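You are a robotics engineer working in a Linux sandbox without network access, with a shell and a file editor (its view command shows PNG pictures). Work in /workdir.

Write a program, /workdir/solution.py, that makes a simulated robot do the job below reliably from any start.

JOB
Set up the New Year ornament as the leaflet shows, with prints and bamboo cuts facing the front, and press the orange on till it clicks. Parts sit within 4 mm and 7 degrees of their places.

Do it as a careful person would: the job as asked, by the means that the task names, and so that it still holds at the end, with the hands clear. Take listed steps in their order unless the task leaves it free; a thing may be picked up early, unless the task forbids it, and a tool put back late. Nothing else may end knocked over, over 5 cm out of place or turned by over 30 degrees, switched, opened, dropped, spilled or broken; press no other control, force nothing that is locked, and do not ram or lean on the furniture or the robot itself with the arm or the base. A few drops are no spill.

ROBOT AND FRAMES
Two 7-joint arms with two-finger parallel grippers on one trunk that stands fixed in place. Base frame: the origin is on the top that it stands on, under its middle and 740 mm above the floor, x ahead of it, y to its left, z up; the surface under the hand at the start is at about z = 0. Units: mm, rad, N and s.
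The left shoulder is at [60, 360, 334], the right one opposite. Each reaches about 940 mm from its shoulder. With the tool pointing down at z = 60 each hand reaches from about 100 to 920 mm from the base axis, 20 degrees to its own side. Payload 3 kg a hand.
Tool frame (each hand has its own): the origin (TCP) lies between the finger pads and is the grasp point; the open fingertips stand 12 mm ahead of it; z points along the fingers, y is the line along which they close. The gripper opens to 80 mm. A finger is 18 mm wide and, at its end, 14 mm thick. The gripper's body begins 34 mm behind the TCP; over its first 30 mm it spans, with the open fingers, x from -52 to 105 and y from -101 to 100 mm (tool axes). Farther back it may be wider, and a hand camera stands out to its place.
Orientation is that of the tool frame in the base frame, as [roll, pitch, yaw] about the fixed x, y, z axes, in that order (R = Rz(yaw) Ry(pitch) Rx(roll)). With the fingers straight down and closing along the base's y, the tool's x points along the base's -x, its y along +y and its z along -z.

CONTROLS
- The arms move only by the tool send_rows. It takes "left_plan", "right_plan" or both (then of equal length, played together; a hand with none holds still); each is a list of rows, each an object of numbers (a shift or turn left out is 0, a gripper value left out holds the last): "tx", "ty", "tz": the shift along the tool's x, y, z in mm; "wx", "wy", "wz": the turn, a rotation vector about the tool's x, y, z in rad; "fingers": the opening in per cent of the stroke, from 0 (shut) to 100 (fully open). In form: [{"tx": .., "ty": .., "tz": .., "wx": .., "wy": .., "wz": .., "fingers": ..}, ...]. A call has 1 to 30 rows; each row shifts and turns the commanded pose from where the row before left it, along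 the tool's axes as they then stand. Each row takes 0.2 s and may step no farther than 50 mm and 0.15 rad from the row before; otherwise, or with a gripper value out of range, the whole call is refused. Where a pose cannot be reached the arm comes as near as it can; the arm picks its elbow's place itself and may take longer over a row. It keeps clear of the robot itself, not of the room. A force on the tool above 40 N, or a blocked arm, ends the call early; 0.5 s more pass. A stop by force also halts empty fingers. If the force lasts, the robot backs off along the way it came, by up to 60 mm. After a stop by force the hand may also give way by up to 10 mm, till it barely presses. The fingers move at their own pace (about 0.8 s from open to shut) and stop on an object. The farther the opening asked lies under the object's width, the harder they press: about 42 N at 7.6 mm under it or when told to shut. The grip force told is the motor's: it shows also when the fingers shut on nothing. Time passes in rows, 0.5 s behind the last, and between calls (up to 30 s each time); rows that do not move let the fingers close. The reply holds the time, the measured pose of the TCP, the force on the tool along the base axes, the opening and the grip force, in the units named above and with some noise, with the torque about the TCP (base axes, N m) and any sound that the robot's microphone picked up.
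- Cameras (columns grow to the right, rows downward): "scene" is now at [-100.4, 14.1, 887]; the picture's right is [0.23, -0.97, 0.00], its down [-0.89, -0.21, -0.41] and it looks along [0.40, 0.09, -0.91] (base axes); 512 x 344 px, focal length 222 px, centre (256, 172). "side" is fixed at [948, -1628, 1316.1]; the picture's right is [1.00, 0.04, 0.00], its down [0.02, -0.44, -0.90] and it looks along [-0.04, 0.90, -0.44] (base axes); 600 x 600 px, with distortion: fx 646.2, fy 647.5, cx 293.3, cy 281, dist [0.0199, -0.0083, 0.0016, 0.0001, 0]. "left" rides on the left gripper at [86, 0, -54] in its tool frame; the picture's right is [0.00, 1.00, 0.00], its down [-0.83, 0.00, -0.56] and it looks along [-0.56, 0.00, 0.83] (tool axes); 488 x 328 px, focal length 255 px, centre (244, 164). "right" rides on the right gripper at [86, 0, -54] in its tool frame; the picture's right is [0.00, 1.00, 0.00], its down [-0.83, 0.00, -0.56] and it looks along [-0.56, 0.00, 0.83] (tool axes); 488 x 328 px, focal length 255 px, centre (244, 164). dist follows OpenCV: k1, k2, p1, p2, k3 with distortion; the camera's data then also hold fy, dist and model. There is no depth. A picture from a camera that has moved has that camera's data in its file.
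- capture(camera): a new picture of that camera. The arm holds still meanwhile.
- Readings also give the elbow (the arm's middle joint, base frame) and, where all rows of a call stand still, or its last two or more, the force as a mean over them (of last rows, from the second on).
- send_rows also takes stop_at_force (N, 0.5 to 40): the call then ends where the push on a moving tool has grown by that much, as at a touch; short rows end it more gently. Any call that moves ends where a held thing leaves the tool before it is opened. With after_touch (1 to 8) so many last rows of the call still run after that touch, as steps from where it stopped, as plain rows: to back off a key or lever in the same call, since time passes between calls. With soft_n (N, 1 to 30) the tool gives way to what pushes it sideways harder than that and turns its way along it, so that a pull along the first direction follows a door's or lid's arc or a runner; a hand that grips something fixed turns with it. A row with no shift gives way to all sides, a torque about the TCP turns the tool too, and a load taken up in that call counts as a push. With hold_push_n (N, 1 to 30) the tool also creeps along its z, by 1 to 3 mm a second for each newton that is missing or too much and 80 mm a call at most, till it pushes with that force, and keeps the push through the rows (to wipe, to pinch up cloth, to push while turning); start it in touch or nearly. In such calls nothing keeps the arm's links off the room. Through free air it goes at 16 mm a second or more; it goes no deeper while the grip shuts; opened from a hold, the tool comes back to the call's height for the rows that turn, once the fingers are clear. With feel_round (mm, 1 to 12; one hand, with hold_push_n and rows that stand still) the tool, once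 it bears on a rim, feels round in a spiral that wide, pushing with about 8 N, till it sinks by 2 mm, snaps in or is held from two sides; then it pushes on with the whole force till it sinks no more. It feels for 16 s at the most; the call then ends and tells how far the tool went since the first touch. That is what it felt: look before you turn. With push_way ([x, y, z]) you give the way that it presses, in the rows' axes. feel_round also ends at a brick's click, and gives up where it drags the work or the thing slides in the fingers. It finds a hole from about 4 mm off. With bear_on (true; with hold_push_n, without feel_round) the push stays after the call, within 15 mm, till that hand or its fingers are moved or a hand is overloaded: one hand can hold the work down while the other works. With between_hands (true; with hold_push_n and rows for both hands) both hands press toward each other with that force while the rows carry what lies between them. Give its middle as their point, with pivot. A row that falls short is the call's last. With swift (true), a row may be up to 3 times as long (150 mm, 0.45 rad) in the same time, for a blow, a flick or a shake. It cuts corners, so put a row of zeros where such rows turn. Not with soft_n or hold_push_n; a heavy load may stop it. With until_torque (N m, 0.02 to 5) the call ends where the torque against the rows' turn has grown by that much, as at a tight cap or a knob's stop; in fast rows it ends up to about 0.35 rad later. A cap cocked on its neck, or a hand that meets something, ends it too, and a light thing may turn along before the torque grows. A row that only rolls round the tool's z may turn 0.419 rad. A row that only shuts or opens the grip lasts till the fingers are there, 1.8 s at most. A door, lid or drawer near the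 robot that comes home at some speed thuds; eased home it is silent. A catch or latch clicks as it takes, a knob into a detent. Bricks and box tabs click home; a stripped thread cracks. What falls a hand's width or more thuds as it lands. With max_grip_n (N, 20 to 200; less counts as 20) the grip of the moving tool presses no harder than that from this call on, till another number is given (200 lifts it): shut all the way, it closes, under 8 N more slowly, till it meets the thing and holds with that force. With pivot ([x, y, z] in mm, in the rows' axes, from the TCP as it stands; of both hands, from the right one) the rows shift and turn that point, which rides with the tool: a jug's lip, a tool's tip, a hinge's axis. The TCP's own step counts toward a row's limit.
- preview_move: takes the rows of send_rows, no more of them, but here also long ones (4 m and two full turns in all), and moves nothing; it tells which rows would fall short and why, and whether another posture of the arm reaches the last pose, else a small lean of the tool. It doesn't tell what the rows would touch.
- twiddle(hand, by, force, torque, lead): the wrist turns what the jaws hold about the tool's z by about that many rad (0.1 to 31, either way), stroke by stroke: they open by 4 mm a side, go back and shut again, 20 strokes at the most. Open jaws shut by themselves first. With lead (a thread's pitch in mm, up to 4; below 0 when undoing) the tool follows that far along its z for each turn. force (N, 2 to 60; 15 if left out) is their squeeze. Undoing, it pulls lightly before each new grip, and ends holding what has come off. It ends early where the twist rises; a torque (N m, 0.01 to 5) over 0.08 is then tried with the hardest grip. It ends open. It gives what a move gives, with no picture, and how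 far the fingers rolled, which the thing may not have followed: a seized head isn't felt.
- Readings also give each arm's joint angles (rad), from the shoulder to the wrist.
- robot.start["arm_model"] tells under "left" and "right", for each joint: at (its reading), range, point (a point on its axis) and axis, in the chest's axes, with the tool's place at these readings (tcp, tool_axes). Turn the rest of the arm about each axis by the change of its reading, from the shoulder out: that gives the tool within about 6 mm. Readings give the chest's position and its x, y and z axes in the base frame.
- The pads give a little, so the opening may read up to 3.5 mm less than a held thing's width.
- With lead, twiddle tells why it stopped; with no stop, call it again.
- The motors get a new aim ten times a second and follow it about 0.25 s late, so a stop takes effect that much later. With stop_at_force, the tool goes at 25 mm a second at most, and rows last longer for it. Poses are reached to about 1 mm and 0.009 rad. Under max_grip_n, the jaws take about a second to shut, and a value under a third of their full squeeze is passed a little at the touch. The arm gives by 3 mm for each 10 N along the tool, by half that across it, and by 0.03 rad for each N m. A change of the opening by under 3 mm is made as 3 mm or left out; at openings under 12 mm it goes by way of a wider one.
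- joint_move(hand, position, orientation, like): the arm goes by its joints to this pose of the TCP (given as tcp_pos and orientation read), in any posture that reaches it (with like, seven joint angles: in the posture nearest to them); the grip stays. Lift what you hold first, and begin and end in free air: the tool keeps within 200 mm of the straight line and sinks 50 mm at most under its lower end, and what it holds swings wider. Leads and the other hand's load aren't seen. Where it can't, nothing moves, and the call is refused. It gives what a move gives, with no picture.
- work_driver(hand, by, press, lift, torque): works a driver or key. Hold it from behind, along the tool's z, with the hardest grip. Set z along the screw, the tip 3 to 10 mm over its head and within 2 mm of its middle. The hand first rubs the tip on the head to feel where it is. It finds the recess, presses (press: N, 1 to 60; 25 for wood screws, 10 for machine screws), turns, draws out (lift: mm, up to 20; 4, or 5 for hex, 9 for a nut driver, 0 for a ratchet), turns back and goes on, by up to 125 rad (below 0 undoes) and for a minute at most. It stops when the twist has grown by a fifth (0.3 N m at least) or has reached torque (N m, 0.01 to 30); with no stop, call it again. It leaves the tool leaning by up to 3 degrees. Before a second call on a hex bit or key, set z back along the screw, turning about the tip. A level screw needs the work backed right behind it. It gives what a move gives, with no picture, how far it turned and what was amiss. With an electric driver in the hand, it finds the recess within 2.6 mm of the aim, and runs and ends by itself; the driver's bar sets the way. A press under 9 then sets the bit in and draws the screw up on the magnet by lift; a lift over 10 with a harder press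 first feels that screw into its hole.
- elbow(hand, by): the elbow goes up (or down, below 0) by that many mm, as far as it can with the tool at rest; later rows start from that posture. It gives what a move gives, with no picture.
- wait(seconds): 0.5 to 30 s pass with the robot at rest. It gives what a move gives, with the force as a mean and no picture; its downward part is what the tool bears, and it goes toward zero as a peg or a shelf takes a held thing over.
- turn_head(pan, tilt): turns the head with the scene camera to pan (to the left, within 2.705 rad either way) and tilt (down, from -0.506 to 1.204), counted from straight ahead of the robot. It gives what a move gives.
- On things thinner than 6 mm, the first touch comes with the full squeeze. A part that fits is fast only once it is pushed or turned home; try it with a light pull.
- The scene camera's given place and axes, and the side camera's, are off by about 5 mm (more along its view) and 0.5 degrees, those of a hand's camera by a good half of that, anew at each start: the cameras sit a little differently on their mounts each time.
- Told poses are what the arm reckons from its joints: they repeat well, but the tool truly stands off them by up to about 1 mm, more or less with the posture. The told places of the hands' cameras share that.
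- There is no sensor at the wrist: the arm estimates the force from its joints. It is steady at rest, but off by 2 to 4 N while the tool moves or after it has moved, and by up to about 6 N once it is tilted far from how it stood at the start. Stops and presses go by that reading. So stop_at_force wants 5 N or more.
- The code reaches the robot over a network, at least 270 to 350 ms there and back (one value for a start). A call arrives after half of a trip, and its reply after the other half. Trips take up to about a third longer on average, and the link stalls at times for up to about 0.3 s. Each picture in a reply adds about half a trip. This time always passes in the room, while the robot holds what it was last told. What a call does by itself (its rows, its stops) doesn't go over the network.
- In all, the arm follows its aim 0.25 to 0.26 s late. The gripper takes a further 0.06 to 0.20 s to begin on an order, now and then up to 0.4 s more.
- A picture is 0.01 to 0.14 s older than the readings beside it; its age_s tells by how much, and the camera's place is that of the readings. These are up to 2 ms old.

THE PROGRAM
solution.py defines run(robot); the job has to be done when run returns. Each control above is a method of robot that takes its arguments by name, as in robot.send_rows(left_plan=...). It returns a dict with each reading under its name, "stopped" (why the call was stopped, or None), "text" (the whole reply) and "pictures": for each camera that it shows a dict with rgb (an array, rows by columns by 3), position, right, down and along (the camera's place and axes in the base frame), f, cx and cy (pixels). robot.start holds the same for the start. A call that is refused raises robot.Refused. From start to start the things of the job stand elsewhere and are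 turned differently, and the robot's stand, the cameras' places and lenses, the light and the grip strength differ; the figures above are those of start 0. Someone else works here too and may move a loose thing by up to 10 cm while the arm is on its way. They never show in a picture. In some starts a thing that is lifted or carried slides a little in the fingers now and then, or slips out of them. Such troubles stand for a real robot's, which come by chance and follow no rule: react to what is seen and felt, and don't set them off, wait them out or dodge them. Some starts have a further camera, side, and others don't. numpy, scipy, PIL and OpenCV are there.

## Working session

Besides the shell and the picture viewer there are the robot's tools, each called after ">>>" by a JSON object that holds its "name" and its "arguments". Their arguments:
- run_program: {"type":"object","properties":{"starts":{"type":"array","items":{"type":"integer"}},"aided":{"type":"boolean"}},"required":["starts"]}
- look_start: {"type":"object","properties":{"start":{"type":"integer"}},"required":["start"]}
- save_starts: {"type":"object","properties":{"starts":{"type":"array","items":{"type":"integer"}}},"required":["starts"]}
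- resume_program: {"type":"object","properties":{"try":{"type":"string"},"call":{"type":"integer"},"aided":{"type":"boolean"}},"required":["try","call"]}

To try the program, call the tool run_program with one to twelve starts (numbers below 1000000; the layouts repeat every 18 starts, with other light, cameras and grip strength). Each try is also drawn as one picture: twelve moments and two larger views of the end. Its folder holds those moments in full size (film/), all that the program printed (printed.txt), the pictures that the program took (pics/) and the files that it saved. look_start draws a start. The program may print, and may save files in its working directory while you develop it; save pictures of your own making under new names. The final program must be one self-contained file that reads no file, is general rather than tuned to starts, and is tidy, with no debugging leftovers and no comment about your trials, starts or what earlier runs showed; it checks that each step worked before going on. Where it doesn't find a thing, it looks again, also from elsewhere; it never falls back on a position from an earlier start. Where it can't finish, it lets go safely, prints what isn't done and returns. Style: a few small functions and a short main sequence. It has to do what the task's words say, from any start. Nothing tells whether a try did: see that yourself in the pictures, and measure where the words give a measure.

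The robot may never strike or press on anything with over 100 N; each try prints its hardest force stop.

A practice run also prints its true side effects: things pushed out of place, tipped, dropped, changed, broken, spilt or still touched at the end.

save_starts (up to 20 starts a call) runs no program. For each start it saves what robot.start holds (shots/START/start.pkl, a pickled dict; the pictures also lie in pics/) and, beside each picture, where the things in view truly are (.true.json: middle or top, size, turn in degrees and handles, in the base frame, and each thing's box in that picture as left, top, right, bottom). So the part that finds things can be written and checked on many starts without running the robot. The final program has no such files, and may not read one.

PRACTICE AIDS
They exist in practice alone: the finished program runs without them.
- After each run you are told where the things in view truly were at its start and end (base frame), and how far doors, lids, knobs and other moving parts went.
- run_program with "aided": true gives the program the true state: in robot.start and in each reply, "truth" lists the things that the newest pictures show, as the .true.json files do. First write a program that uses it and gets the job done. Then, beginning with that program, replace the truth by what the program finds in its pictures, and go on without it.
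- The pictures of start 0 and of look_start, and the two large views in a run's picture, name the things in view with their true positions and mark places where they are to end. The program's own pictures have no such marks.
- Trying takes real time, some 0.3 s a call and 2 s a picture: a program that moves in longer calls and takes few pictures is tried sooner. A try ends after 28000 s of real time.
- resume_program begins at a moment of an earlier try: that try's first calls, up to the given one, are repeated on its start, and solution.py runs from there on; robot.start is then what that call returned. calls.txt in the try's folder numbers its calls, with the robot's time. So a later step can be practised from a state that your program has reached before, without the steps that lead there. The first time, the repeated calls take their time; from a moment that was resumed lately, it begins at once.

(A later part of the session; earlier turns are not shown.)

```bash
cd /workdir && cat src/d_vision.py src/e_arm.py
```

```text
# ---------------------------------------------------------------- pictures

def tint(rgb):
    """Brightness and two hues, in units of their usual scatter."""
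    r, g, b = np.moveaxis(np.log(np.maximum(np.float32(rgb), 0) + 14), -1, 0)
    hues = 4 * np.arcsinh(7.5 * (r - g) - 0.67), 3.5 * np.arcsinh(5.3 * b - 2.65 * (r + g) + 1.33)
    return np.stack([1.6 * (r + g + b), *hues], -1)


def agreement(a, b):
    """Log likelihood that two tints are of one colour."""
    return np.maximum(-dot(a - b, a - b) / 2, -4)


class Shot:
    """A picture from a hand's camera, with the robot's balls as they then stood and the table's edges."""

    def __init__(self, arm, picture, robot_balls, table):
        self.arm, self.stance, self.balls, self.table = arm, arm.stance, robot_balls, table
        self.f, self.centre = picture['f'], np.array([picture['cx'], picture['cy']]) - 0.5
        self.image = cv2.GaussianBlur(picture['rgb'].astype(np.float32), (0, 0), 0.5)
        self.size = np.array(self.image.shape[1::-1])

    def balance(self):
        """Scales the colours so that the table looks the same in every camera and light."""
        self.image /= self.arm.gain
        self.tint = tint(self.image)

    def exposed(self, colours):
        """Colours as this camera can show them."""
        return np.minimum(colours, 253 / self.arm.gain)

    def pad_colour(self):
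        """The colour of the open fingers' pads, which stay dark where the table is overexposed."""
        pads = grid((7, 9, 11), (-49, -47, -45, 45, 47, 49), (3, 5, 7))
        u, v = self.pixels(apply(inv(self.arm.mount.T), pads)).astype(int).T
        return np.median(self.image[v, u], 0)

    def camera(self):
        return self.stance.T @ self.arm.mount.T

    def view(self, thing):
        return inv(self.camera()) @ thing.world()

    def pixels(self, points):
        return points[..., :2] / np.maximum(points[..., 2:], 1) * self.f + self.centre

    def rays(self, pixels):
        return np.c_[(pixels - self.centre) / self.f, np.ones(len(pixels))]

    def within(self, pixels):
        return ((pixels > 3) & (pixels < self.size - 4)).all(-1)

    def trace(self, rays, things):
        """Depth and colour of what each ray meets; NaN where the colour is not known."""
        camera, along = self.camera(), unit(rays)
        depth = -camera[2, 3] / np.minimum(rays @ camera[2, :3], -1e-3)
        spot = apply(camera, rays * depth[:, None])
        colour = np.where(on_table(self.table, spot)[:, None], TABLE, np.nan)
        for thing in things:
            view, shape = self.view(thing), thing.shape
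            near = np.flatnonzero(norm(np.cross(along, apply(view, shape.middle))) < shape.radius)
            if len(near):
                faces = apply(view, shape.faces.reshape(-1, 3)).reshape(-1, 3, 3)
                front = np.flatnonzero(dot(shape.normals @ view[:3, :3].T, faces[:, 0]) < -1e-3)
                which, nearness = cast(faces[front], rays[near])
                hit = nearness * depth[near] > 1
                depth[near[hit]], colour[near[hit]] = 1 / nearness[hit], shape.lit(thing.world(), front[which[hit]])
        spheres = carried(inv(camera), self.balls)
        spheres = spheres[(norm(spheres[:, :3]) > spheres[:, 3] + 30) & (spheres[:, 2] > 0)].astype(np.float32)
        ahead = along.astype(np.float32) @ spheres[:, :3].T
        inside = (spheres[:, 3] + 1.5) ** 2 - dot(spheres[:, :3], spheres[:, :3]) + ahead ** 2
        robot = np.where((inside > 0) & (ahead > 0), ahead - np.sqrt(abs(inside)), np.inf).min(1) * along[:, 2]
        colour[robot < depth] = np.nan
        return np.minimum(depth, robot), colour

    def outline(self, thing, things):
        """Points on the edges that a thing should show, their directions, and the colour steps across them."""
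        view, shape = self.view(thing), thing.shape
        ends = apply(view, shape.ends.reshape(-1, 3)).reshape(-1, 2, 3)
        facing = dot(shape.sides @ view[:3, :3].T, ends.mean(1)[:, None]) < 0
        edges = np.flatnonzero(facing.any(1) & shape.marked | (facing[:, 0] != facing[:, 1]))
        lengths = norm(ends[edges, 1] - ends[edges, 0]) / np.maximum(ends[edges, :, 2].mean(1), 80) * self.f
        run, step = np.r_[0, np.cumsum(lengths)], max(2, lengths.sum() / 1200)
        marks = np.arange(step / 2, run[-1], step)
        k = np.searchsorted(run, marks) - 1
        first, way = shape.ends[edges[k], 0], np.diff(shape.ends[edges[k]], axis=1)[:, 0]
        points, way = first + way * ((marks - run[k]) / lengths[k])[:, None], unit(way)
        seen, pixels, normals = self.project(thing, points, way)
        keep = self.within(pixels) & (seen[:, 2] > 25)
        points, way, seen, pixels, normals = (a[keep] for a in (points, way, seen, pixels, normals))
        depth, colour = self.trace(self.rays(np.vstack([pixels + k * normals for k in (0, -0.7, 0.7)])), things)
        keep, (_, before, after) = np.split(depth, 3)[0] > seen[:, 2] - 0.6, np.split(self.exposed(colour), 3)
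        return points[keep], way[keep], (after - before)[keep]

    def project(self, thing, points, way):
        """Edge points in the camera's frame, their pixels, and the edges' normals in the picture."""
        view = self.view(thing)
        seen, pixels = apply(view, points), self.pixels(apply(view, points))
        return seen, pixels, unit(self.pixels(apply(view, points + 0.1 * way)) - pixels) @ [[0, -1], [1, 0]]

    def seek(self, pixels, normals, steps, reach, lenience=0.45):
        """How far along each normal the picture has an edge, and how clearly (0 to 1).

        An edge with other colours than expected, as beside a shadow, counts by the share `lenience`."""
        s, rows = np.arange(-np.ceil(reach) - 1, np.ceil(reach) + 1.1, 0.5), np.arange(len(pixels))
        line, side = pixels[:, None] + normals[:, None] * s[:, None], (normals @ [[0, 1], [-1, 0]])[:, None]
        profile = sum(cv2.remap(self.image, np.float32(line + k * side), None, cv2.INTER_CUBIC) for k in (-1, 0, 1)) / 3
        slope, s = profile[:, 2:] - profile[:, :-2], s[2:-2]
        expected = np.maximum(dot(slope, unit(steps)[:, None]), lenience * norm(slope))
        answer = np.where(norm(steps)[:, None] > 45, expected, norm(slope))
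        left, middle, right = answer[:, :-2], answer[:, 1:-1], answer[:, 2:]
        peaks = np.where((middle >= left) & (middle > right), middle, 0) * np.exp(-(s / reach) ** 2 / 2)
        best = peaks.argmax(1)
        a, b, c, strength = left[rows, best], middle[rows, best], right[rows, best], peaks[rows, best]
        offset = s[best] + np.clip((a - c) / np.minimum(a - 2 * b + c, -1e-6), -1, 1) / 4
        return offset, np.clip(strength / 25, 0, 1) * (strength > 4)

    def bare_table(self):
        """The points of the table's plane that nothing of the robot hides, and their colours."""
        pixels = grid(*(range(8, n - 8, 6) for n in self.size))
        depth, colour = self.trace(self.rays(pixels), [])
        free = ~np.isnan(colour[:, 0])
        u, v = pixels[free].astype(int).T
        return apply(self.camera(), self.rays(pixels[free]) * depth[free, None]), cv2.blur(self.image, (7, 7))[v, u]

    def set_backdrop(self, things):
        """Notes for each pixel how near the known things are, and how well they explain its colour."""
        columns, rows = self.size // 4
        depth, colour = self.trace(self.rays(grid(range(rows), range(columns))[:, ::-1] * 4 + 1.5), things)
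        self.depth, colour = (cv2.resize(np.float32(a).reshape(rows, columns, -1), tuple(self.size.tolist()),
                                         interpolation=cv2.INTER_NEAREST) for a in (depth, colour))
        fits = [agreement(self.tint, tint(self.exposed(colour * k))) - abs(k - 1) for k in (1.15, 1, 0.8, 0.62)]
        self.explained = np.nan_to_num(np.max(fits, 0), nan=-0.5)

    def bleached(self, things):
        """A copy in which all that the known things don't explain looks like blank paper."""
        self.set_backdrop(things)
        strange = cv2.morphologyEx(np.uint8(self.explained < -2.5), cv2.MORPH_CLOSE, np.ones((13, 13)))
        plain = copy.copy(self)
        plain.image = np.where(strange[..., None], np.float32((150, 145, 140)), self.image)
        plain.tint = tint(plain.image)
        return plain

    def strangeness(self, points):
        """How badly the backdrop explains the pixels around the points (0 to 4); NaN where they are out of view."""
        seen = apply(inv(self.camera()), points)
        pixels = self.pixels(seen)
        u, v = np.clip(pixels, 0, self.size - 1).astype(int).T
        in_view = self.within(pixels) & (seen[:, 2] > 25) & (seen[:, 2] < self.depth[v, u] + 6)
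        return np.where(in_view, -cv2.blur(self.explained, (9, 9))[v, u], np.nan)

    def likeness(self, kind, poses, dots):
        """For each pose, how much better the thing explains the colours than the backdrop, and its area in view."""
        shape, views = kind.shape, np.float32(inv(self.camera()) @ poses)
        score, area = np.zeros((2, len(poses)))
        middle = apply(views, shape.middle)
        which = np.flatnonzero((abs(middle[:, :2]) < middle[:, 2:] * self.size / 2 / self.f + shape.radius).all(1))
        normals = shape.normals[shape.dot_faces[:dots]]
        expected = tint(self.exposed(shape.lit(poses[0], shape.dot_faces[:dots])))
        for part in np.array_split(which, len(which) * dots // 200000 + 1):
            eyes, points = inv(views[part])[:, :3, 3], apply(views[part], np.float32(shape.dots[:dots]))
            pixels, depth = self.pixels(points), np.maximum(points[..., 2], 60)
            u, v = np.moveaxis(np.clip(pixels + 0.5, 0, self.size - 1).astype(int), -1, 0)
            shown = shape.shown[((eyes - shape.middle) @ shape.SIDES.T).argmax(1), :dots] & self.within(pixels)
            shown &= (depth > 60) & (depth < self.depth[v, u] + 6)
            facing = np.maximum(eyes @ normals.T - dot(normals, shape.dots[:dots]), 0)
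            weight = shown * facing * shape.area / dots * self.f ** 2 / (depth * depth * depth)
            gain = agreement(self.tint[v, u], expected) - self.explained[v, u]
            score[part], area[part] = (weight * gain).sum(1), weight.sum(1)
        return score, area


def on_table(table, points):
    return (points[:, :2] @ table[:, :2].T + table[:, 2] < 0).all(1)


def leeway(shift, turn, lift=None, tilt=None):
    """How far a fit may move a node (one sigma, in mm and degrees), along and about its own axes."""
    lift, tilt = lift or shift, tilt or turn
    return np.array([shift, shift, lift, tilt * DEG, tilt * DEG, turn * DEG])


def fit(shots, subjects, things, loose, reaches=(4, 3, 2, 1.5, 1.5)):
    """Adjusts the loose nodes (node: leeway) till the subjects' edges lie on those in the pictures."""
    nodes, outlines = list(loose), {}
    before, sigma = [inv(node.T) for node in nodes], np.concatenate(list(loose.values()))
    for turn, reach in enumerate(reaches):
        slopes, offsets, weights = [np.zeros((0, len(sigma)))], [[]], [[]]
        for shot, thing in itertools.product(shots, subjects):
            if turn == 0 or reaches[turn - 1] > 3:
                outlines[shot, thing] = shot.outline(thing, things)
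            points, way, steps = outlines[shot, thing]
            if not len(points):
                continue
            seen, pixels, normals = shot.project(thing, points, way)
            offset, weight = shot.seek(pixels, normals, steps, reach)
            pull = np.c_[normals, -dot(normals, seen[:, :2]) / seen[:, 2]] * shot.f / seen[:, 2:]
            slope = np.zeros((len(points), len(nodes), 6))
            for sign, chain in ((1, thing.chain()), (-1, (shot.stance, shot.arm.mount))):
                T = inv(shot.camera())
                for node in chain:
                    T = T @ node.T
                    if node in loose:
                        levers = np.cross(seen - T[:3, 3], pull)
                        slope[:, nodes.index(node)] += sign * np.c_[pull @ T[:3, :3], levers @ T[:3, :3]]
            slopes.append(slope.reshape(len(points), -1))
            offsets.append(offset)
            weights.append(weight * 80 / (80 + weight.sum()))  # a mesh's flaws are common to all its points
        J, offset, weight = map(np.concatenate, (slopes, offsets, weights))
        moved, change = np.concatenate([twist(T @ node.T) for T, node in zip(before, nodes)]), np.zeros(len(sigma))
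        for scale in reach / np.array([1.5, 2, 3, 4, 4]):
            W = J.T * weight / (1 + ((offset - J @ change) / scale) ** 2)
            change = np.linalg.solve(W @ J + np.diag(sigma ** -2), W @ offset - moved / sigma ** 2)
        for node, step in zip(nodes, change.reshape(-1, 2, 3)):
            node.T = node.T @ pose(*step)


def support(shots, subjects, things):
    """The share of the subjects' strong edges that the pictures show within a pixel, and their number."""
    found = expected = 0
    for shot, thing in itertools.product(shots, subjects):
        points, way, steps = shot.outline(thing, things)
        strong = norm(steps) > 45
        if strong.any():
            _, pixels, normals = shot.project(thing, points[strong], way[strong])
            offset, weight = shot.seek(pixels, normals, steps[strong], 1.5, lenience=0)
            found, expected = found + ((abs(offset) < 1) & (weight > 0.2)).sum(), expected + strong.sum()
    return found / max(expected, 1), expected
# ---------------------------------------------------------------- the arms' geometry

def balls(radius, centres):
    return np.c_[centres, np.broadcast_to(radius, len(centres))]


def carried(T, spheres):
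    """The balls (x, y, z, radius) as carried by each pose."""
    centres = apply(T, spheres[:, :3])
    return np.concatenate([centres, np.broadcast_to(spheres[:, 3:], centres.shape[:-1] + (1,))], -1)


def gap(some, others):
    """Least distance between two sets of balls."""
    between = norm(some[..., :, None, :3] - others[..., None, :, :3])
    return (between - some[..., :, None, 3] - others[..., None, :, 3]).min((-1, -2))


ROUGH_HAND = np.vstack([balls(42, grid([0], [-75, -38, 0, 38, 75], [-68])),
                        balls(24, grid([0], [-45, -15, 15, 45], [-12])),
                        balls(28, [[90, 0, -65], [50, 0, -80], [-38, 0, -62]]),
                        balls(50, [[0, 0, -130], [0, 45, -130]])])
HAND_BODY = np.vstack([balls(12, grid([-12, 12], np.linspace(-95, 95, 15), [-42])),
                       balls(27, grid([0], np.linspace(-84, 82, 10), [-62])),
                       balls(33, grid([0], np.linspace(-78, 76, 7), [-88])),
                       balls(13, grid([-43], [-9, 9], [-53, -71])),
                       balls(14, grid([82, 99], [-6, 6], [-57, -73])),
                       balls(12, [[40, 0, -87], [55, 0, -81], [70, 0, -76]]),
                       balls(48, [[0, 0, -130], [0, 0, -165]]), balls(34, [[0, 62, -132]])])
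FINGER = np.vstack([balls(4.5, grid([-4.7, 0, 4.7], np.linspace(inner, outer, 2 + (outer > 14)), [z]))
                    for z, inner, outer in ((7.7, 4.5, 9.5), (2, 4.5, 10.5), (-4, 5.5, 13), (-10, 9, 16),
                                            (-16, 11, 19), (-23, 10, 22), (-30, 7, 22))])


def finger_balls(tools, openings):
    return np.concatenate([carried(tools @ flat(yaw=yaw) @ flat(y=openings / 2), FINGER) for yaw in (0, np.pi)], -2)


def swing(axis, u, v):
    """The angle about the axis that takes u towards v."""
    return np.arctan2(dot(np.cross(u, v), axis), dot(u, v) - dot(u, axis) * dot(v, axis))


def swing_twice(a, b, u, v, branch):
    """The angles about two square axes that take u to v, turning about b first."""
    middle = (dot(v, a)[..., None] * a + dot(u, b)[..., None] * b
              + (branch * np.sqrt(dot(u, u) - dot(v, a) ** 2 - dot(u, b) ** 2))[..., None] * np.cross(a, b))
    return swing(a, middle, v), swing(b, u, middle)


class Linkage:
    """The joints of one arm, with balls for its links."""

    def __init__(self, start, side):
        model = start['arm_model'][side]
        chest = frame(np.transpose(start['chest axes']), start['chest position'])
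        self.at, (self.low, self.high) = np.array(model['at']), np.transpose(model['range'])
        self.whim = np.zeros(7)  # a liking for some postures, drawn anew so that a second try goes another way
        self.points, self.axes = apply(chest, np.array(model['point'])), unit(model['axis'] @ chest[:3, :3].T)
        self.tool_at = chest @ frame(Rotation.from_matrix(np.transpose(model['tool_axes'])).as_matrix(), model['tcp'])
        (shoulder, _, upper, elbow, wrist, _, flange), a = self.points, self.axes
        back, up = a[4] * np.sign(a[4] @ (elbow - wrist)), -self.tool_at[:3, 2]
        inward = -a[5] * np.sign(shoulder[1])
        self.link_balls = [
            (0, balls(66, [shoulder + 60 * a[1], shoulder - 60 * a[1]])),
            (1, balls(62, np.linspace(shoulder, upper, 5)[1:4])),
            (2, balls(66, [elbow + 50 * a[3], elbow - 50 * a[3]])),
            (4, balls(60, [wrist + 340 * back, wrist + 280 * back, wrist + 220 * back])),
            (4, balls([42, 42, 55], [wrist + k * back + j * inward for k, j in ((150, 60), (80, 85), (0, 70))])),
            (5, balls(54, [wrist, flange + 75 * up, flange + 140 * up]))]

    def turn(self, joint, by):
        axes = spin(self.axes[joint], by)
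        return frame(axes, self.points[joint] - axes @ self.points[joint])

    def forward(self, q):
        """The tool's pose and the links' balls for joint angles."""
        links = list(itertools.accumulate((self.turn(j, q[..., j] - self.at[j]) for j in range(7)), np.matmul))
        return links[6] @ self.tool_at, np.concatenate([carried(links[j], b) for j, b in self.link_balls], -2)

    @np.errstate(invalid='ignore')
    def postures(self, tools):
        """A fan of joint angles for each tool pose; NaN where one is out of range."""
        (shoulder, _, _, elbow, wrist, _, _), a = self.points, self.axes
        d7 = np.linspace(self.low[6] + 0.1, self.high[6] - 0.1, 48)[:, None, None] - self.at[6]
        G = (tools @ inv(self.tool_at))[..., None, None, None, :, :] @ self.turn(6, -d7)
        u, v, span = wrist - elbow, shoulder - elbow, apply(inv(G), shoulder) - wrist
        d4 = swing(a[3], u, v) - np.arccos((u @ u + v @ v - dot(span, span)) / (2 * norm(u) * norm(v)))
        both = np.array([1, -1])
        d5, d6 = swing_twice(a[4], a[5], span, apply(self.turn(3, -d4), shoulder) - wrist, both[:, None])
        R = G[..., :3, :3] @ spin(a[5], -d6) @ spin(a[4], -d5) @ spin(a[3], -d4)
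        d1, d2 = swing_twice(a[0], a[1], a[2], R @ a[2], both)
        d3 = swing(a[2], a[3], spin(a[1], -d2) @ spin(a[0], -d1) @ R @ a[3])
        q = np.stack(np.broadcast_arrays(d1, d2, d3, d4, d5, d6, d7), -1) + self.at
        q = ((q - self.low) % (2 * np.pi) + self.low).reshape(tools.shape[:-2] + (-1, 7))
        q[~((q > self.low + 0.05) & (q < self.high - 0.05)).all(-1)] = np.nan
        return q

    def strain(self, q):
        """How awkward a posture is."""
        room = np.minimum(q - self.low, self.high - q)
        return np.exp(-room / 0.2).sum(-1) * 2 + q ** 2 @ [0.03, 0, 0.12, 0, 0.06, 0, 0] + (q - self.at) @ self.whim
```

```bash
cd /workdir && cat src/f_motion.py
```

```text
# ---------------------------------------------------------------- moving

FREE_AIR = 90  # the arms travel above this, over any loose part wherever it may be
ABOVE_ALL = 280  # and above this while the tall things are not yet found
MARGIN = 18
GLARE = 1.45  # the gain above which a camera no longer shows pale things
PARKED = np.array([-1.5, -0.4, 0, 1.9, 0, 1.5, -0.8])
JOINT_WEIGHTS = np.array([1, 1, 0.8, 1, 0.6, 0.6, 0.3])
MAST = [drum(58, 0, 60), block(96, 32, 0, 110, flat(-20)), drum(40, 0, 680, pose((-10, 0, 100), (0, -0.19, 0))),
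        drum(110, 740, 980, flat(-120))]


class Arm(Linkage):
    """An arm's readings, its camera, and what it holds."""

    def __init__(self, start, side):
        super().__init__(start, side)
        self.side, self.slip, self.load, self.span, self.refused = side, Node(), None, 0, []
        self.note(start)
        picture = start['pictures'][side]
        axes = Rotation.from_matrix(np.transpose([picture[k] for k in ('right', 'down', 'along')])).as_matrix()
        self.mount = Node(inv(self.tool) @ frame(axes, picture['position']))
        self.aim, self.gain = self.tool, np.ones(3, np.float32)
        base = flat(*self.points[0, :2])
        self.base = [drum(104, 0, 180, base), drum(85, 0, 280, base), block(110, 110, 0, 80, base @ flat(-70), 60)]

    def note(self, reply):
        """Takes up the readings. `tool` is where the joints put the tool, `stance` where the pictures do."""
        def read(name):
            return np.array(reply[f'{self.side}_{name}'])
        self.tool = frame(Rotation.from_euler('xyz', read('orientation')).as_matrix(), read('tcp_pos'))
        self.q, self.width, self.force = read('joint angles'), float(read('gripper_width')), read('wrist_force')
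        self.stance = self.slip.parent = Node(self.tool)

    def reckoned(self, tool):
        """The reading at which the tool will truly have this pose, going by the last fit."""
        return self.tool @ inv(self.stance.T) @ tool

    def rough_hand(self):
        return np.vstack([ROUGH_HAND, carried(self.load.T, bulk(self.load))]) if self.load else ROUGH_HAND

    def rough_balls(self, q):
        tool, links = self.forward(q)
        return np.concatenate([links, carried(tool, self.rough_hand())], -2)


def bulk(thing):
    """A few balls that cover a thing."""
    return balls(8, np.unique((np.vstack([thing.shape.corners, thing.shape.dots[:40]]) / 12).round(), axis=0) * 12)


class Cell:
    """The robot and the things known to stand around it."""

    def __init__(self, robot):
        self.robot, self.things, self.board, self.holder = robot, [], None, None
        self.floor, self.newest, self.heard = ABOVE_ALL, None, ''
        self.table = ConvexHull(grid((-40, 800), (-740, 740))).equations
        self.arms = [Arm(robot.start, side) for side in ('left', 'right')]
        self.body = MAST + self.arms[0].base + self.arms[1].base  # with the berth that the robot gives itself

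    def other(self, arm):
        return self.arms[arm is self.arms[0]]

    def call(self, control, **arguments):
        """Uses a control, and notices when a held thing has slipped out. Gives why it was stopped, if it was."""
        try:
            reply = getattr(self.robot, control)(**arguments)
        except self.robot.Refused as refusal:
            raise NoWay(f'{control} was refused: {refusal}') from None
        self.heard += str(reply.get('heard', ''))
        for arm in self.arms:
            arm.note(reply)
        for arm in self.arms:
            if arm.load and (arm.width < 0.35 * arm.span or 'left the tool' in str(reply['stopped'])):
                thing, arm.load = arm.load, None
                thing.attach(None, flat(*arm.tool[:2, 3]))
                for each in self.arms:
                    each.aim = each.tool
                raise Lost(thing)
        return reply['stopped']

    def blocks(self, without=()):
        left_out = [*without, *(arm.load for arm in self.arms)]
        return [b for thing in self.things if thing not in left_out for b in thing.blocks()]

    def shoot(self, *arms):
        """Pictures from these hands, once they have come to rest."""
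        self.call('wait', seconds=0.5)
        spheres = [part for a in self.arms
                   for part in (a.forward(a.q)[1], carried(a.tool, HAND_BODY), finger_balls(a.tool, a.width))]
        spheres += [balls(80, np.linspace(a.points[0] * [1, 1, 0], a.points[0], 5)) for a in self.arms]
        spheres = np.vstack([*spheres, balls(60, [[0, 0, 20], [0, 0, 90]])])
        shots = [Shot(arm, self.robot.capture(camera=arm.side)['pictures'][arm.side], spheres, self.table) for arm in arms]
        for shot in shots:
            shot.balance()
        return shots

    def slide(self, arm, tool, step=40, **options):
        """Moves the tool in a straight line. Gives why it was stopped, if it was."""
        start, way = arm.aim, twist(inv(arm.aim) @ tool).reshape(2, 3)
        count, rows = int(max(norm(way) / (step, 0.1))) + 1, []
        for k in range(1, count + 1):
            row = twist(inv(arm.aim) @ start @ pose(*way * k / count))
            row = np.r_[row[:3].round(1), row[3:].round(3)]
            arm.aim = arm.aim @ pose(row[:3], row[3:])
            rows.append(dict(zip(('tx', 'ty', 'tz', 'wx', 'wy', 'wz'), row.tolist())))
        for k in range(0, count, 30):
            if stopped := self.call('send_rows', **{f'{arm.side}_plan': rows[k:k + 30]}, **options):
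                arm.aim = start @ pose(*way * (apply(inv(start), arm.tool[:3, 3]) @ way[0]) / (way[0] @ way[0] + 1e-3))
                break
        if (apart(arm.aim, arm.tool) > (2.5, 0.03)).any():
            arm.aim = arm.tool
        return stopped

    def reach(self, arm, tool, step=40, **options):
        """Slides to a pose that nothing should keep the hand from."""
        for _ in range(2):
            if stopped := self.slide(arm, tool, step, **options):
                raise Trouble(f'the {arm.side} hand was {stopped}')
            if (apart(tool, arm.tool) < (2.5, 0.03)).all():
                return
        raise NoWay(f'the {arm.side} hand fell short')

    def grip(self, arm, opening, **options):
        self.call('send_rows', **{f'{arm.side}_plan': [{'fingers': min(opening / 0.8, 100)}]}, **options)

    def room(self, arm, q, others=None):
        """How much more than the margins each posture keeps from everything; below 0 it is too near."""
        spheres, other = arm.rough_balls(q), self.other(arm)
        others = other.rough_balls(other.q) if others is None else others
        return np.minimum.reduce([clearance(spheres[..., 5:, :], self.blocks(), self.floor) - MARGIN,
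                                  self.robot_room(spheres, others), *[150 * norm(q - p) - 30 for p in arm.refused]])

    def robot_room(self, spheres, others):
        """How far an arm's balls keep from the robot's body, the other arm's balls and the arm's own links."""
        own = np.minimum(gap(spheres[..., :5, :], spheres[..., 12:, :]), gap(spheres[..., 5:10, :], spheres[..., 16:, :]))
        return np.minimum.reduce([clearance(spheres[..., 5:, :], self.body), gap(spheres, others) - 24, own - 8])

    def route(self, arm, goal):
        """Postures from here to the goal, with a clear straight way between each two."""
        for spread, count in ((0, 0), (0.25, 60), (0.5, 150), (0.9, 300)):
            extra = arm.q + DICE.uniform(-0.1, 1.1, (count, 1)) * (goal - arm.q) + DICE.normal(0, spread, (count, 7))
            nodes = np.vstack([arm.q, goal, np.clip(extra, arm.low + 0.15, arm.high - 0.15)])
            room = self.room(arm, nodes)
            keep = (room > 8) | (np.arange(len(nodes)) < 2)
            nodes, room = nodes[keep], np.minimum(room[keep], 0) - 3
            lengths, clear = norm((nodes[:, None] - nodes) * JOINT_WEIGHTS) + 0.3, set()
            for _ in range(80):
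                before = dijkstra(lengths, indices=1, return_predecessors=True)[1]
                if before[0] < 0:
                    break
                way = [0]
                while way[-1] != 1:
                    way.append(before[way[-1]])
                for a, b in set(zip(way, way[1:])) - clear:
                    along = np.linspace(nodes[a], nodes[b], int(lengths[a, b] / 0.035))
                    if self.room(arm, along).min() < min(room[a], room[b]):
                        lengths[a, b] = lengths[b, a] = 0
                        break
                    clear.add((a, b))
                else:
                    return nodes[way]
        raise NoWay(f'the {arm.side} arm has no clear way')

    def hop(self, arm, q, halvings=2):
        """One move by the joints. Where the robot refuses it, it is made in halves."""
        tool = arm.forward(q)[0]
        try:
            stopped = self.call('joint_move', hand=arm.side, position=tool[:3, 3].tolist(), like=q.tolist(),
                                orientation=Rotation.from_matrix(tool[:3, :3]).as_euler('xyz').tolist())
        except NoWay:
            if not halvings:
                arm.refused = arm.refused[-5:] + [q]
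                raise
            self.hop(arm, (arm.q + q) / 2, halvings - 1)
            return self.hop(arm, q, halvings - 1)
        arm.aim = arm.tool if stopped else tool
        if stopped:
            raise Trouble(f'the {arm.side} arm was {stopped}')

    def travel(self, arm, goal):
        """Takes the arm through free air to these joint angles, in short moves."""
        if abs(goal - arm.q).max() < 0.03:
            return
        way, self.newest = self.route(arm, goal), arm
        for a, b in zip(way, way[1:]):
            for q in np.linspace(a, b, int(abs((b - a) * JOINT_WEIGHTS).max() / 0.7) + 2)[1:]:
                self.hop(arm, q)

    def rise(self, arm):
        """Lifts the hand straight up into free air, gently at first."""
        height = min(headroom(self, arm.aim[None], arm.rough_hand())[0], 250)
        top = flat(z=height) @ arm.aim
        if height > 30:
            self.reach(arm, flat(z=25) @ arm.aim, step=7)
        if height > 0:
            self.reach(arm, top)

    def park(self, arm):
        if abs(arm.q - PARKED).max() > 0.3:
            self.travel(arm, PARKED)

    def make_way(self, arm):
        """Parks the other arm. If this one came later, it leaves first."""
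        if self.newest is arm and abs(self.other(arm).q - PARKED).max() > 0.3:
            self.park(arm)
        self.park(self.other(arm))

    def aim_camera(self, arms, spot, distances, tilts, dislike, subjects=(), others=None):
        """Takes one of the hands to where its camera has a free view of the spot. Gives that arm, or None."""
        heading, tilt, distance = grid(np.arange(0, 360, 20) * DEG, np.multiply(tilts, DEG), distances).T
        looking_down = frame([Y, X, -Z], np.outer(distance, Z))
        cameras = flat(*spot, heading) @ frame(spin(Y, -tilt), np.zeros(3)) @ looking_down
        towards = unit(cameras[:, :3, 3] - spot)
        sight = np.stack([balls(8, spot + towards * s) for s in np.linspace(45, min(distances) - 40, 16)], 1)
        hidden = clearance(sight, self.blocks(subjects) + MAST, -np.inf) < 0
        if others is not None:
            hidden |= gap(sight, others[others[:, 3] > 8]) < -8
        wish, options = 4 * hidden + distance / 200 + dislike(towards), []
        for arm in arms:
            Q = arm.postures(cameras @ inv(arm.mount.T))
            cost = np.nan_to_num(arm.strain(Q) / 2 + norm((Q - arm.q) * JOINT_WEIGHTS) / 6, nan=np.inf) + wish[:, None]
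            best = np.argsort(cost, 1)[:, :12:4]
            Q, cost = np.take_along_axis(Q, best[..., None], 1), np.take_along_axis(cost, best, 1)
            Q, cost = Q[cost < np.inf], cost[cost < np.inf] + 10 * (arm.gain.max() > GLARE)
            if len(Q):
                rooms = self.room(arm, Q, self.other(arm).rough_balls(PARKED) if others is None else others)
                options += [(c, arm, q) for c, q, room in zip(cost, Q, rooms) if room > 3]
        for _, arm, q in sorted(options, key=lambda option: option[0])[:12:3]:
            try:
                if others is None:
                    self.make_way(arm)
                self.travel(arm, q)
                return arm
            except NoWay as trouble:
                print(f'Trying another view, as {trouble}.')
        return None

    def look(self, spot, distances, tilts, dislike, arms=None, subjects=()):
        """A list with a picture of the spot, or without where no hand gets there."""
        arm = self.aim_camera(arms or self.arms, np.array(spot, float), distances, tilts, dislike, subjects)
        return self.shoot(arm) if arm else []


def headroom(cell, tools, hand):
    """How far each tool has to go up till the hand (balls) is in free air."""
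    spheres = carried(tools, hand)
    least = np.maximum(cell.floor + MARGIN + 4 - (spheres[..., 2] - spheres[..., 3]).min(-1), 0)
    height, blocks = np.full(len(tools), np.inf), cell.blocks()
    for more in range(0, 220, 20):
        low = np.flatnonzero(height == np.inf)
        free = low[clearance(spheres[low] + np.outer(least[low] + more, [0, 0, 1, 0])[:, None], blocks) > MARGIN + 3]
        height[free] = least[free] + more
    return height
```

```bash
cd /workdir && cat src/g_find.py src/h_grasp.py
```

```text
# ---------------------------------------------------------------- finding the things

ON_TABLE = leeway(10, 15, lift=0.05, tilt=0.02)
CLEAR = 0.88  # the merit from which a thing counts as seen
EVERYWHERE = np.array([[20, -700], [800, 740]])


def likeness(shots, kind, poses, dots=1500):
    return sum(np.array(shot.likeness(kind, poses, dots)) for shot in shots)


def merit(shots, thing, things):
    """How well the pictures bear a thing out, by its edges and, less, by its colours."""
    (score,), (area,) = likeness(shots, thing.kind, thing.world()[None])
    share, count = support(shots, [thing], things)
    return share * count / (count + 15) + min(score / (area + 50), 2) / 4


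def peaks(poses, scores, count, distance, angle):
    """The best poses that differ from each other."""
    best = []
    for k in np.argsort(-scores)[:2000]:
        near = norm(poses[best, :3, 3] - poses[k, :3, 3]) < distance
        if not (near & (poses[best, :3, 0] @ poses[k, :3, 0] > np.cos(angle))).any() and len(best) < count:
            best.append(k)
    return poses[best]


def climb(shots, kind, poses, moves):
    """Takes each pose to where the colours match best, by ever smaller shares of the moves (twists)."""
    moves = np.vstack([np.zeros(6), moves, -moves]) * [1, 1, 1, 1, 1, kind.period > 0]
    poses, scores = poses.copy(), np.zeros(len(poses))
    for scale, dots in ((0.6, 500), (0.3, 1000), (0.12, 1500)):
        steps, moving = pose(*np.split(moves * scale, 2, 1)), np.arange(len(poses))
        for _ in range(8):
            near = poses[moving, None] @ steps
            found = likeness(shots, kind, near.reshape(-1, 4, 4), dots)[0].reshape(len(near), -1)
            poses[moving], scores[moving] = near[np.arange(len(near)), found.argmax(1)], found.max(1)
            moving = moving[found.argmax(1) > 0]
            if not len(moving):
                break
    return poses, scores


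def level_moves(step, degrees):
    return np.diag([step, step, 0, 0, 0, degrees * DEG])[[0, 1, 5]]


def candidates(shots, kind, things, area):
    """The likeliest poses of a thing between two corners of the table."""
    corners, blocks = kind.shape.corners, MAST + [b for thing in things for b in thing.blocks()]
    step, wide = np.clip(kind.shape.radius / 5, 5, 20), np.ptp(corners[:, :2], axis=0).max() > 50
    spots = grid(*(np.arange(low, high, step) for low, high in area.T), [max(corners[:, 2].min(), 0) + 8])
    spots = spots[(np.nansum([shot.strangeness(spots) - 0.8 for shot in shots], 0) > 0) & on_table(shots[0].table, spots)]
    borne = clearance(balls(0, spots - 10 * Z)[:, None], blocks) < 0
    spots = spots[borne & (clearance(balls(5, spots)[:, None], blocks, -np.inf) > 0)]
    if not len(spots):
        return []
    poses = flat(*spots.T[:2], 0, kind.yaws[:None if wide else 1, None]).reshape(-1, 4, 4)
    poses = peaks(poses, likeness(shots, kind, poses, 60 + int(kind.shape.radius))[0], 10, 4 * step, 40 * DEG)
    return peaks(*climb(shots, kind, poses, level_moves(step, 15)), 3, kind.shape.radius, np.pi)


def settle(shots, thing, things):
    """Turns a standing thing to where it fits the pictures best. Gives its merit."""
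    kind, tried = thing.kind, []
    poses, scores = climb(shots, kind, flat(*thing.world()[:3, 3], kind.yaws), level_moves(4, 8))
    starts = peaks(poses, scores, 4, np.inf, min(kind.period / 6, 25) * DEG)
    for T, reaches in [(T, (4, 2.5, 1.5)) for T in starts] + [(starts[0], (12, 8, 6, 4, 2.5, 1.5))]:
        thing.attach(thing.parent, T)
        fit(shots, [thing], things, {thing: ON_TABLE}, reaches)
        tried.append((merit(shots, thing, things), thing.T))
    best, thing.T = max(tried, key=lambda pair: pair[0])
    return best


def locate(shots, kinds, things, area):
    """The best match for a thing in any of these guises, besides the known things: its merit and its pose."""
    if kinds == [LEAFLET]:
        shots = [shot.bleached(things) for shot in shots]
    for shot in shots:
        shot.set_backdrop(things)
    best = 0, None
    for kind in kinds:
        for T in candidates(shots, kind, things, area):
            thing = Thing(kind, T)
            best = max(best, (settle(shots, thing, things + [thing]), thing.T @ kind.origin), key=lambda pair: pair[0])
            if best[0] > 1 and kind is kinds[0]:
                return best
    return best


def find(cell, shots, kinds, things, near=None):
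    """The pose of a thing on the table. Where the pictures don't show it clearly, the hands look again."""
    needed = {LEAFLET.name: 0.6, BOARD.name: 0.75, HOLDER.name: 0.8}.get(kinds[0].name, CLEAR)
    area = EVERYWHERE if near is None else near[:2] + np.array([[-200], [200]])
    spots, fresh = [near] * 3 * (near is not None) + list(grid((220, 500), (-450, -150, 150, 450), [0])), list(shots[-2:])
    while True:
        score, T = locate(shots, kinds, things, area) if shots else (0, None)
        LOG('find %s %.2f %s' % (kinds[0].name, score, T is not None and T[:3, 2:].T), cell, None, None)
        if score > needed:
            return T
        if not spots:
            raise Trouble(f'the {kinds[0].name} is nowhere to be seen')
        spot, way = spots.pop(0), unit(np.r_[DICE.normal(size=2), 0])
        area = area if spot is near else EVERYWHERE
        fresh += cell.look(spot, (400, 470), (15, 30), lambda towards: 3 * towards @ way)
        if score > needed - 0.3:
            fresh += cell.look(T[:3, 3], (250, 330, 450), (15, 35), lambda towards: -3 * towards @ way)
        shots = fresh[-4:]


def seen(cell, shots, thing):
    """The merit of a thing where it is believed to be. All the others become the pictures' backdrop."""
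    for shot in shots:
        shot.set_backdrop([other for other in cell.things if other is not thing])
    return merit(shots, thing, cell.things)


def best_fit(cell, shots, thing, base, guesses):
    """Fits a part and its base from each guess (pose, leeways, bonus), and keeps the best result. Gives its merit."""
    common = {shot.stance: leeway(0.7, 0.1) for shot in shots} | {base: leeway(0.3, 0.3, 0.01, 0.01)}
    common[base.chain()[0]] = leeway(1.5, 0.7, 0.01, 0.01)
    before, results = {node: node.T for node in [*common, *thing.chain()]}, []
    for T, loose, bonus in guesses:
        for node in before:
            node.T = T if node is thing else before[node]
        fit(shots, [thing, *base.chain()], cell.things, common | loose, (6, 4, 3, 2, 1.5, 1.5))
        results.append((merit(shots, thing, cell.things) + bonus, {node: node.T for node in before}))
    LOG('guesses %s' % np.round([r[0] * 100 for r in results]), cell, None, None)
    best, poses = max(results, key=lambda result: result[0])
    for node in poses:
        node.T = poses[node]
    return best


def measure(cell, shots, thing):
    """Fits a part that has been let go; a flat one may lean in its slot. Gives its merit."""
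    seen(cell, shots, thing)
    guesses = [(thing.T @ pose(Y * lean / 3, X * lean * DEG), {thing: leeway(1.5, 3, tilt=1.5)}, 0)
               for lean in ((0, -3, 3) if thing.kind in SLOTS else (0,))]
    return best_fit(cell, shots, thing, thing.parent or cell.board, guesses)


def two_views(cell, thing, distances):
    """Pictures of a thing's place from two sides."""
    shots = cell.look(thing.centre(), distances, (15, 30), lambda towards: 0, subjects=[thing])
    way = sum(unit((shot.camera()[:3, 3] - thing.centre()) * [1, 1, 0]) for shot in shots) + 0 * X
    return shots + cell.look(thing.centre(), distances, (25, 40), lambda towards: 3 * towards @ way, subjects=[thing])


def find_again(cell, thing, doubtful=None):
    """Looks for a thing that was moved or has fallen. What it bears comes along, the doubtful part only perhaps."""
    if thing.parent:
        find_again(cell, thing.chain()[0], thing)
        if measure(cell, two_views(cell, thing, (200, 260, 340)), thing) > 0.7:
            return
    group = [thing] + [other for other in cell.things if thing in other.chain()[:-1]]
    rests = [flat()]
    if thing not in (cell.board, cell.holder):
        rests = [flat(z=z) @ rest for z in (0, BOARD_TOP) for rest in (flat(), *thing.kind.rests)]
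    guises = [joined([(part.kind, rest @ inv(thing.world()) @ part.world()) for part in group if part is not left_out])
              for left_out in dict.fromkeys([None, doubtful]) for rest in rests]
    others, near = [other for other in cell.things if other not in group], thing.centre() * [1, 1, 0]
    thing.attach(None, find(cell, two_views(cell, thing, (350, 420)), guises, others, near))
    shots = two_views(cell, thing, (220, 280, 340))
    fit(shots, group, cell.things, {thing: ON_TABLE if thing.upright() else leeway(3, 15, tilt=3)})
    LOG('found again', cell, thing, shots)


def study(cell, thing):
    """Makes out from close by which way a standing thing faces."""
    shots = []
    for _ in range(4):
        spot = thing.centre()
        shots += cell.look(spot, (190, 230, 270), (40, 50), lambda way: 4 * way @ thing.world()[:3, 1], subjects=[thing])
        if not shots or seen(cell, shots, thing) < 0.2 or settle(shots, thing, cell.things) < 0.7:
            raise Lost(thing)
        LOG('study', cell, thing, shots)
        if min(unit((shot.camera()[:3, 3] - spot) * [1, 1, 0]) @ thing.world()[:3, 1] for shot in shots) < -0.5:
            return


def learn_table(cell, shots):
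    """Takes each camera's colour balance and the table's outline from the first pictures."""
    top = []
    for arm in cell.arms:
        points, colours = map(np.vstack, zip(*[shot.bare_table() for shot in shots if shot.arm is arm]))
        table = np.median(colours[(points[:, 0] > 50) & (abs(points[:, 1]) < 450)], 0)
        pads = np.median([shot.pad_colour() for shot in shots if shot.arm is arm], 0)
        arm.gain = np.float32(table / TABLE if table.max() < 248 else pads / PAD)
        top.append(points[agreement(tint(colours / arm.gain), tint(table / arm.gain)) > -1, :2])
    cells, counts = np.unique(np.vstack(top) // 30, axis=0, return_counts=True)
    cell.table = ConvexHull(cells[counts > 2] * 30 + 15).equations
    for shot in shots:
        shot.balance()
        shot.table = cell.table


def overview(cell):
    """Pictures of the whole table from high up."""
    shots, cell.floor = [], ABOVE_ALL
    for arm in cell.arms:
        arm.gain = np.ones(3, np.float32)
        cell.grip(arm, 80)
        cell.reach(arm, flat(z=max(0, 380 - arm.aim[2, 3])) @ arm.aim)
    for arm in cell.arms:
        cell.park(arm)
    for arm in cell.arms:
        side = np.sign(arm.points[0, 1])
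        for x, y in ((180, 100), (330, 500), (540, 300), (440, -60)):
            shots += cell.look([x, side * y, 0], (470, 520), (0, 15, 30), lambda towards: -8 * towards[:, 2], [arm])
        shots += cell.look([680, 100 + side * 100, 80], (520, 570), (30, 40), lambda towards: 8 * towards[:, 0], [arm])
        cell.park(arm)
    if len({shot.arm for shot in shots}) < 2:
        raise Trouble('a hand gets no view of the table')
    learn_table(cell, shots)
    return shots


def calibrate(cell, board, shots):
    """Finds how the cameras sit on the hands, from views of the board all round. Adds these to the shots."""
    for arm in cell.arms:
        ways = np.zeros((1, 3))
        for tilt in (0, 40, 40, 50):
            for shot in cell.look(board.T[:3, 3], (250, 290), [tilt], lambda w: 3 * np.maximum(w @ ways.T, 0).sum(1), [arm]):
                shots.append(shot)
                ways = np.vstack([ways, unit((shot.camera() - board.T)[:3, 3] * [1, 1, 0]) * (tilt > 0)])
        cell.park(arm)
    loose = {board: leeway(4, 2, 0.05, 0.02), **{arm.mount: leeway(4, 0.5) for arm in cell.arms}}
    fit(shots, [board], cell.things, loose, (5, 4, 3, 2))
    fit(shots, [board], cell.things, loose | {shot.stance: leeway(0.3, 0.05) for shot in shots}, (2, 1.5, 1.5))


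def survey(cell):
    """Finds every thing on the table."""
    things = cell.things = []
    shots = overview(cell)
    board = cell.board = Thing(BOARD, find(cell, shots, [BOARD], things))
    things.append(board)
    loose = {board: leeway(8, 3, 0.05, 0.02), **{arm.mount: leeway(4, 0.5) for arm in cell.arms}}
    fit(shots, [board], things, loose, (6, 4, 3, 2, 1.5))
    holder = cell.holder = Thing(HOLDER, find(cell, shots, [joined([(HOLDER, flat()), *SLOTS.items()])], things))
    things += [holder] + [Thing(kind, T, holder) for kind, T in SLOTS.items()]
    things.append(Thing(LEAFLET, find(cell, shots, [LEAFLET], things)))
    cell.floor = FREE_AIR
    calibrate(cell, board, shots)
    fit(shots, things[1:5], things, {holder: ON_TABLE})
    for kind in (TRAY, FOOT, LARGE, SMALL, FRUIT, BAMBOO, BAMBOO, BARREL, TUB, TUB):
        things.append(Thing(kind, find(cell, shots, [kind], things)))
    LOG('survey', cell, None, [])
# ---------------------------------------------------------------- choosing a grasp

DOWN = np.diag([-1.0, 1.0, -1.0, 1.0])
SPARE_TO_TAKE, SPARE_TO_LEAVE = (9, 14, 22), (7, 11)  # by how much the jaws may stand wider than the part
HEIGHTS = flat(z=np.array([0, 7, 15, 25, 40, 60, 90, 130])[:, None])
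SIGHT = balls(2, np.linspace((80, 0, -49), (30, 0, -12), 14))  # from a hand's camera towards its fingers


@functools.cache
def grasps(kind, lying):
    """Tool poses in a thing's frame, widths, dislikes, and families: grasps that only its symmetry tells apart.

    A thing that lies may have to be taken with the very tips."""
    rows = [(flat(*point, heading * DEG) @ pose(turn=(0, pitch * DEG, 0)) @ DOWN @ flat(z=-back), width,
             dislike + back / 3, (k, pitch, back, heading % kind.period if kind.period else 0))
            for k, (point, width, headings, dislike) in enumerate(kind.holds)
            for heading in headings for pitch in range(0, 360, 10) for back in range(0, 1 + 16 * lying, 4)]
    holds, widths, dislikes, families = map(np.array, zip(*rows))
    return holds, widths, dislikes, np.unique(families, axis=0, return_inverse=True)[1].ravel()


def hand_room(tools, widths, spares, blocks):
    """For each tool pose the opening that leaves the most room on the way down to it, and that room."""
    openings = np.clip(np.add.outer(spares, widths), 14, 80)
    rooms = np.tile(clearance(carried(HEIGHTS @ tools, HAND_BODY), blocks, far=12).min(0), (len(spares), 1))
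    free = rooms[0] > -2
    for room, opening in zip(rooms, openings if free.any() else ()):
        fingers = finger_balls(HEIGHTS @ tools[free], opening[free])
        room[free] = np.minimum(room[free], clearance(fingers, blocks, far=12).min(0))
    best = (rooms + openings / 100).argmax(0), np.arange(len(tools))
    return openings[best], rooms[best]


def postures_over(cell, arm, tools, slack):
    """For each tool pose the best posture in free air from which to go straight down to it, and its cost."""
    height = headroom(cell, tools, arm.rough_hand())
    Q = arm.postures(flat(z=np.minimum([0 * height, height, height + 30], 500)) @ tools)
    cost = np.nan_to_num(arm.strain(Q).max(0) + norm(Q[2] - Q[0]) / 2, nan=np.inf)
    few = np.argsort(cost, 1)[:, :21:3]
    Q, cost = np.nan_to_num(np.take_along_axis(Q[:2], few[None, ..., None], 2)), np.take_along_axis(cost, few, 1)
    low, parked = arm.rough_balls(Q[0]), cell.other(arm).rough_balls(PARKED)
    room = np.minimum.reduce([clearance(low[..., 5:16, :], cell.blocks(), 40) - 10, cell.robot_room(low, parked),
                              cell.room(arm, Q[1], parked)])
    cost = np.where(room > -3 * slack, cost + 3 * np.exp(-np.maximum(room, -9) / 10), np.inf)
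    best = np.arange(len(tools)), cost.argmin(1)
    return Q[1][best], cost[best]


class Approaches:
    """Ways for the hands to come down to each of some tool poses, with their openings, postures and costs."""

    def __init__(self, cell, arms, tools, widths, spares, blocks, slack=0):
        tilt = np.arccos(np.clip(-tools[:, 2, 2], -1, 1))
        steep, room, self.opening = tilt < 65 * DEG, np.full(len(tools), -np.inf), np.zeros(len(tools))
        if steep.any():
            self.opening[steep], room[steep] = hand_room(tools[steep], widths[steep], spares, blocks)
        free = room > 0.8 - slack
        self.q, self.cost = np.zeros((len(arms), len(tools), 7)), np.full((len(arms), len(tools)), np.inf)
        for k, arm in enumerate(arms if free.any() else ()):
            self.q[k, free], cost = postures_over(cell, arm, tools[free], slack)
            blind = clearance(carried(HEIGHTS[1] @ tools[free], SIGHT), blocks) < 0
            self.cost[k, free] = cost + 8 * np.exp(-room[free] / 3) + 2 * tilt[free] ** 2 + 4 * blind


def blocks_with(cell, thing, T):
    """What is in the way once the thing stands at this pose."""
    return cell.blocks([thing]) + Thing(thing.kind, T).blocks()


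def ways_to_take(cell, thing):
    holds, widths, *_ = grasps(thing.kind, not thing.upright())
    return Approaches(cell, cell.arms, thing.world() @ holds, widths, SPARE_TO_TAKE, cell.blocks())


def ways_to_leave(cell, thing, goal):
    holds, widths, *_ = grasps(thing.kind, not thing.upright())
    return Approaches(cell, cell.arms, goal @ holds, widths, SPARE_TO_LEAVE, blocks_with(cell, thing, goal))


class Pick:
    """The best grasp that serves both to take a thing and to set it at a goal; its cost is infinite if none does."""

    def __init__(self, cell, thing, goal=None):
        holds, widths, dislikes, family = grasps(thing.kind, not thing.upright())
        self.thing, self.taking = thing, ways_to_take(cell, thing)
        costs = self.taking.cost + dislikes
        if goal is not None:
            self.leaving, alike = ways_to_leave(cell, thing, goal), np.full(costs.shape, np.inf)
            np.minimum.at(alike, (slice(None), family), self.leaving.cost)
            costs += alike[:, family]
        a, k = np.unravel_index(costs.argmin(), costs.shape)
        self.arm, self.q, self.cost = cell.arms[a], self.taking.q[a, k], costs[a, k]
        self.hold, self.width, self.opening = holds[k], widths[k], self.taking.opening[k]


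def ways_to_place(cell, arm, poses):
    """Ways to set the held thing at each of these poses, which differ only in where it faces."""
    return Approaches(cell, [arm], poses @ inv(arm.load.T), np.full(len(poses), arm.span), SPARE_TO_LEAVE,
                      blocks_with(cell, arm.load, poses[0]), slack=1.5)


def plan_place(cell, arm, goal):
    """The posture over the goal and the opening to let go with. A thing that is alike all round is turned to suit."""
    thing = arm.load
    turns = flat(yaw=np.arange(0, 360, thing.kind.period or 10) * DEG)
    ways = ways_to_place(cell, arm, goal @ turns)
    cost = ways.cost[0] + norm((ways.q[0] - arm.q) * JOINT_WEIGHTS) / 8
    if cost.min() == np.inf:
        raise NoWay(f'the hand has no room to set the {thing.name} there')
    thing.T = thing.T @ inv(turns[cost.argmin()])
    return ways.q[0, cost.argmin()], ways.opening[cost.argmin()]


def free_spots(cell):
    """Roomy spots on the table, the best first, each as poses that face all ways."""
    spots = grid(range(200, 601, 40), range(-520, 521, 40), [0])
    room = clearance(balls(0, spots + 12 * Z)[:, None], cell.blocks() + cell.body, -np.inf, 130)
    worth, fit_for_use = room - norm(spots - [380, 0, 0]) / 12, (room > 65) & on_table(cell.table + [0, 0, 70], spots)
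    spots = peaks(flat(*spots[fit_for_use].T), worth[fit_for_use], 14, 90, np.pi)
    return spots[:, None] @ flat(yaw=np.arange(0, 360, 30) * DEG)


def stopover(cell, thing, *ways):
    """A pose on a free spot where the thing can be handled with a good grasp of each of these ways."""
    (holds, widths, *_), options = grasps(thing.kind, not thing.upright()), []
    for poses in free_spots(cell):
        cost = 0
        for way in ways:
            good = np.argsort(way.cost.min(0) + 99 * (holds[:, 2, 2] > -np.cos(65 * DEG)))[:16]
            there = Approaches(cell, cell.arms, (poses[:, None] @ holds[good]).reshape(-1, 4, 4),
                               np.tile(widths[good], len(poses)), SPARE_TO_TAKE, cell.blocks([thing]))
            costs = there.cost.reshape(2, len(poses), -1) + way.cost[:, None, good]
            cost = cost + (costs.min((0, 2)) if thing.kind.period else np.full(len(poses), costs.min()))
        options += [(cost.min(), poses[cost.argmin()])] * int(cost.min() < np.inf)
        if len(options) == 3:
            break
    if not options:
        raise NoWay(f'there is no free spot for the {thing.name}')
    return min(options, key=lambda option: option[0])[1]
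```

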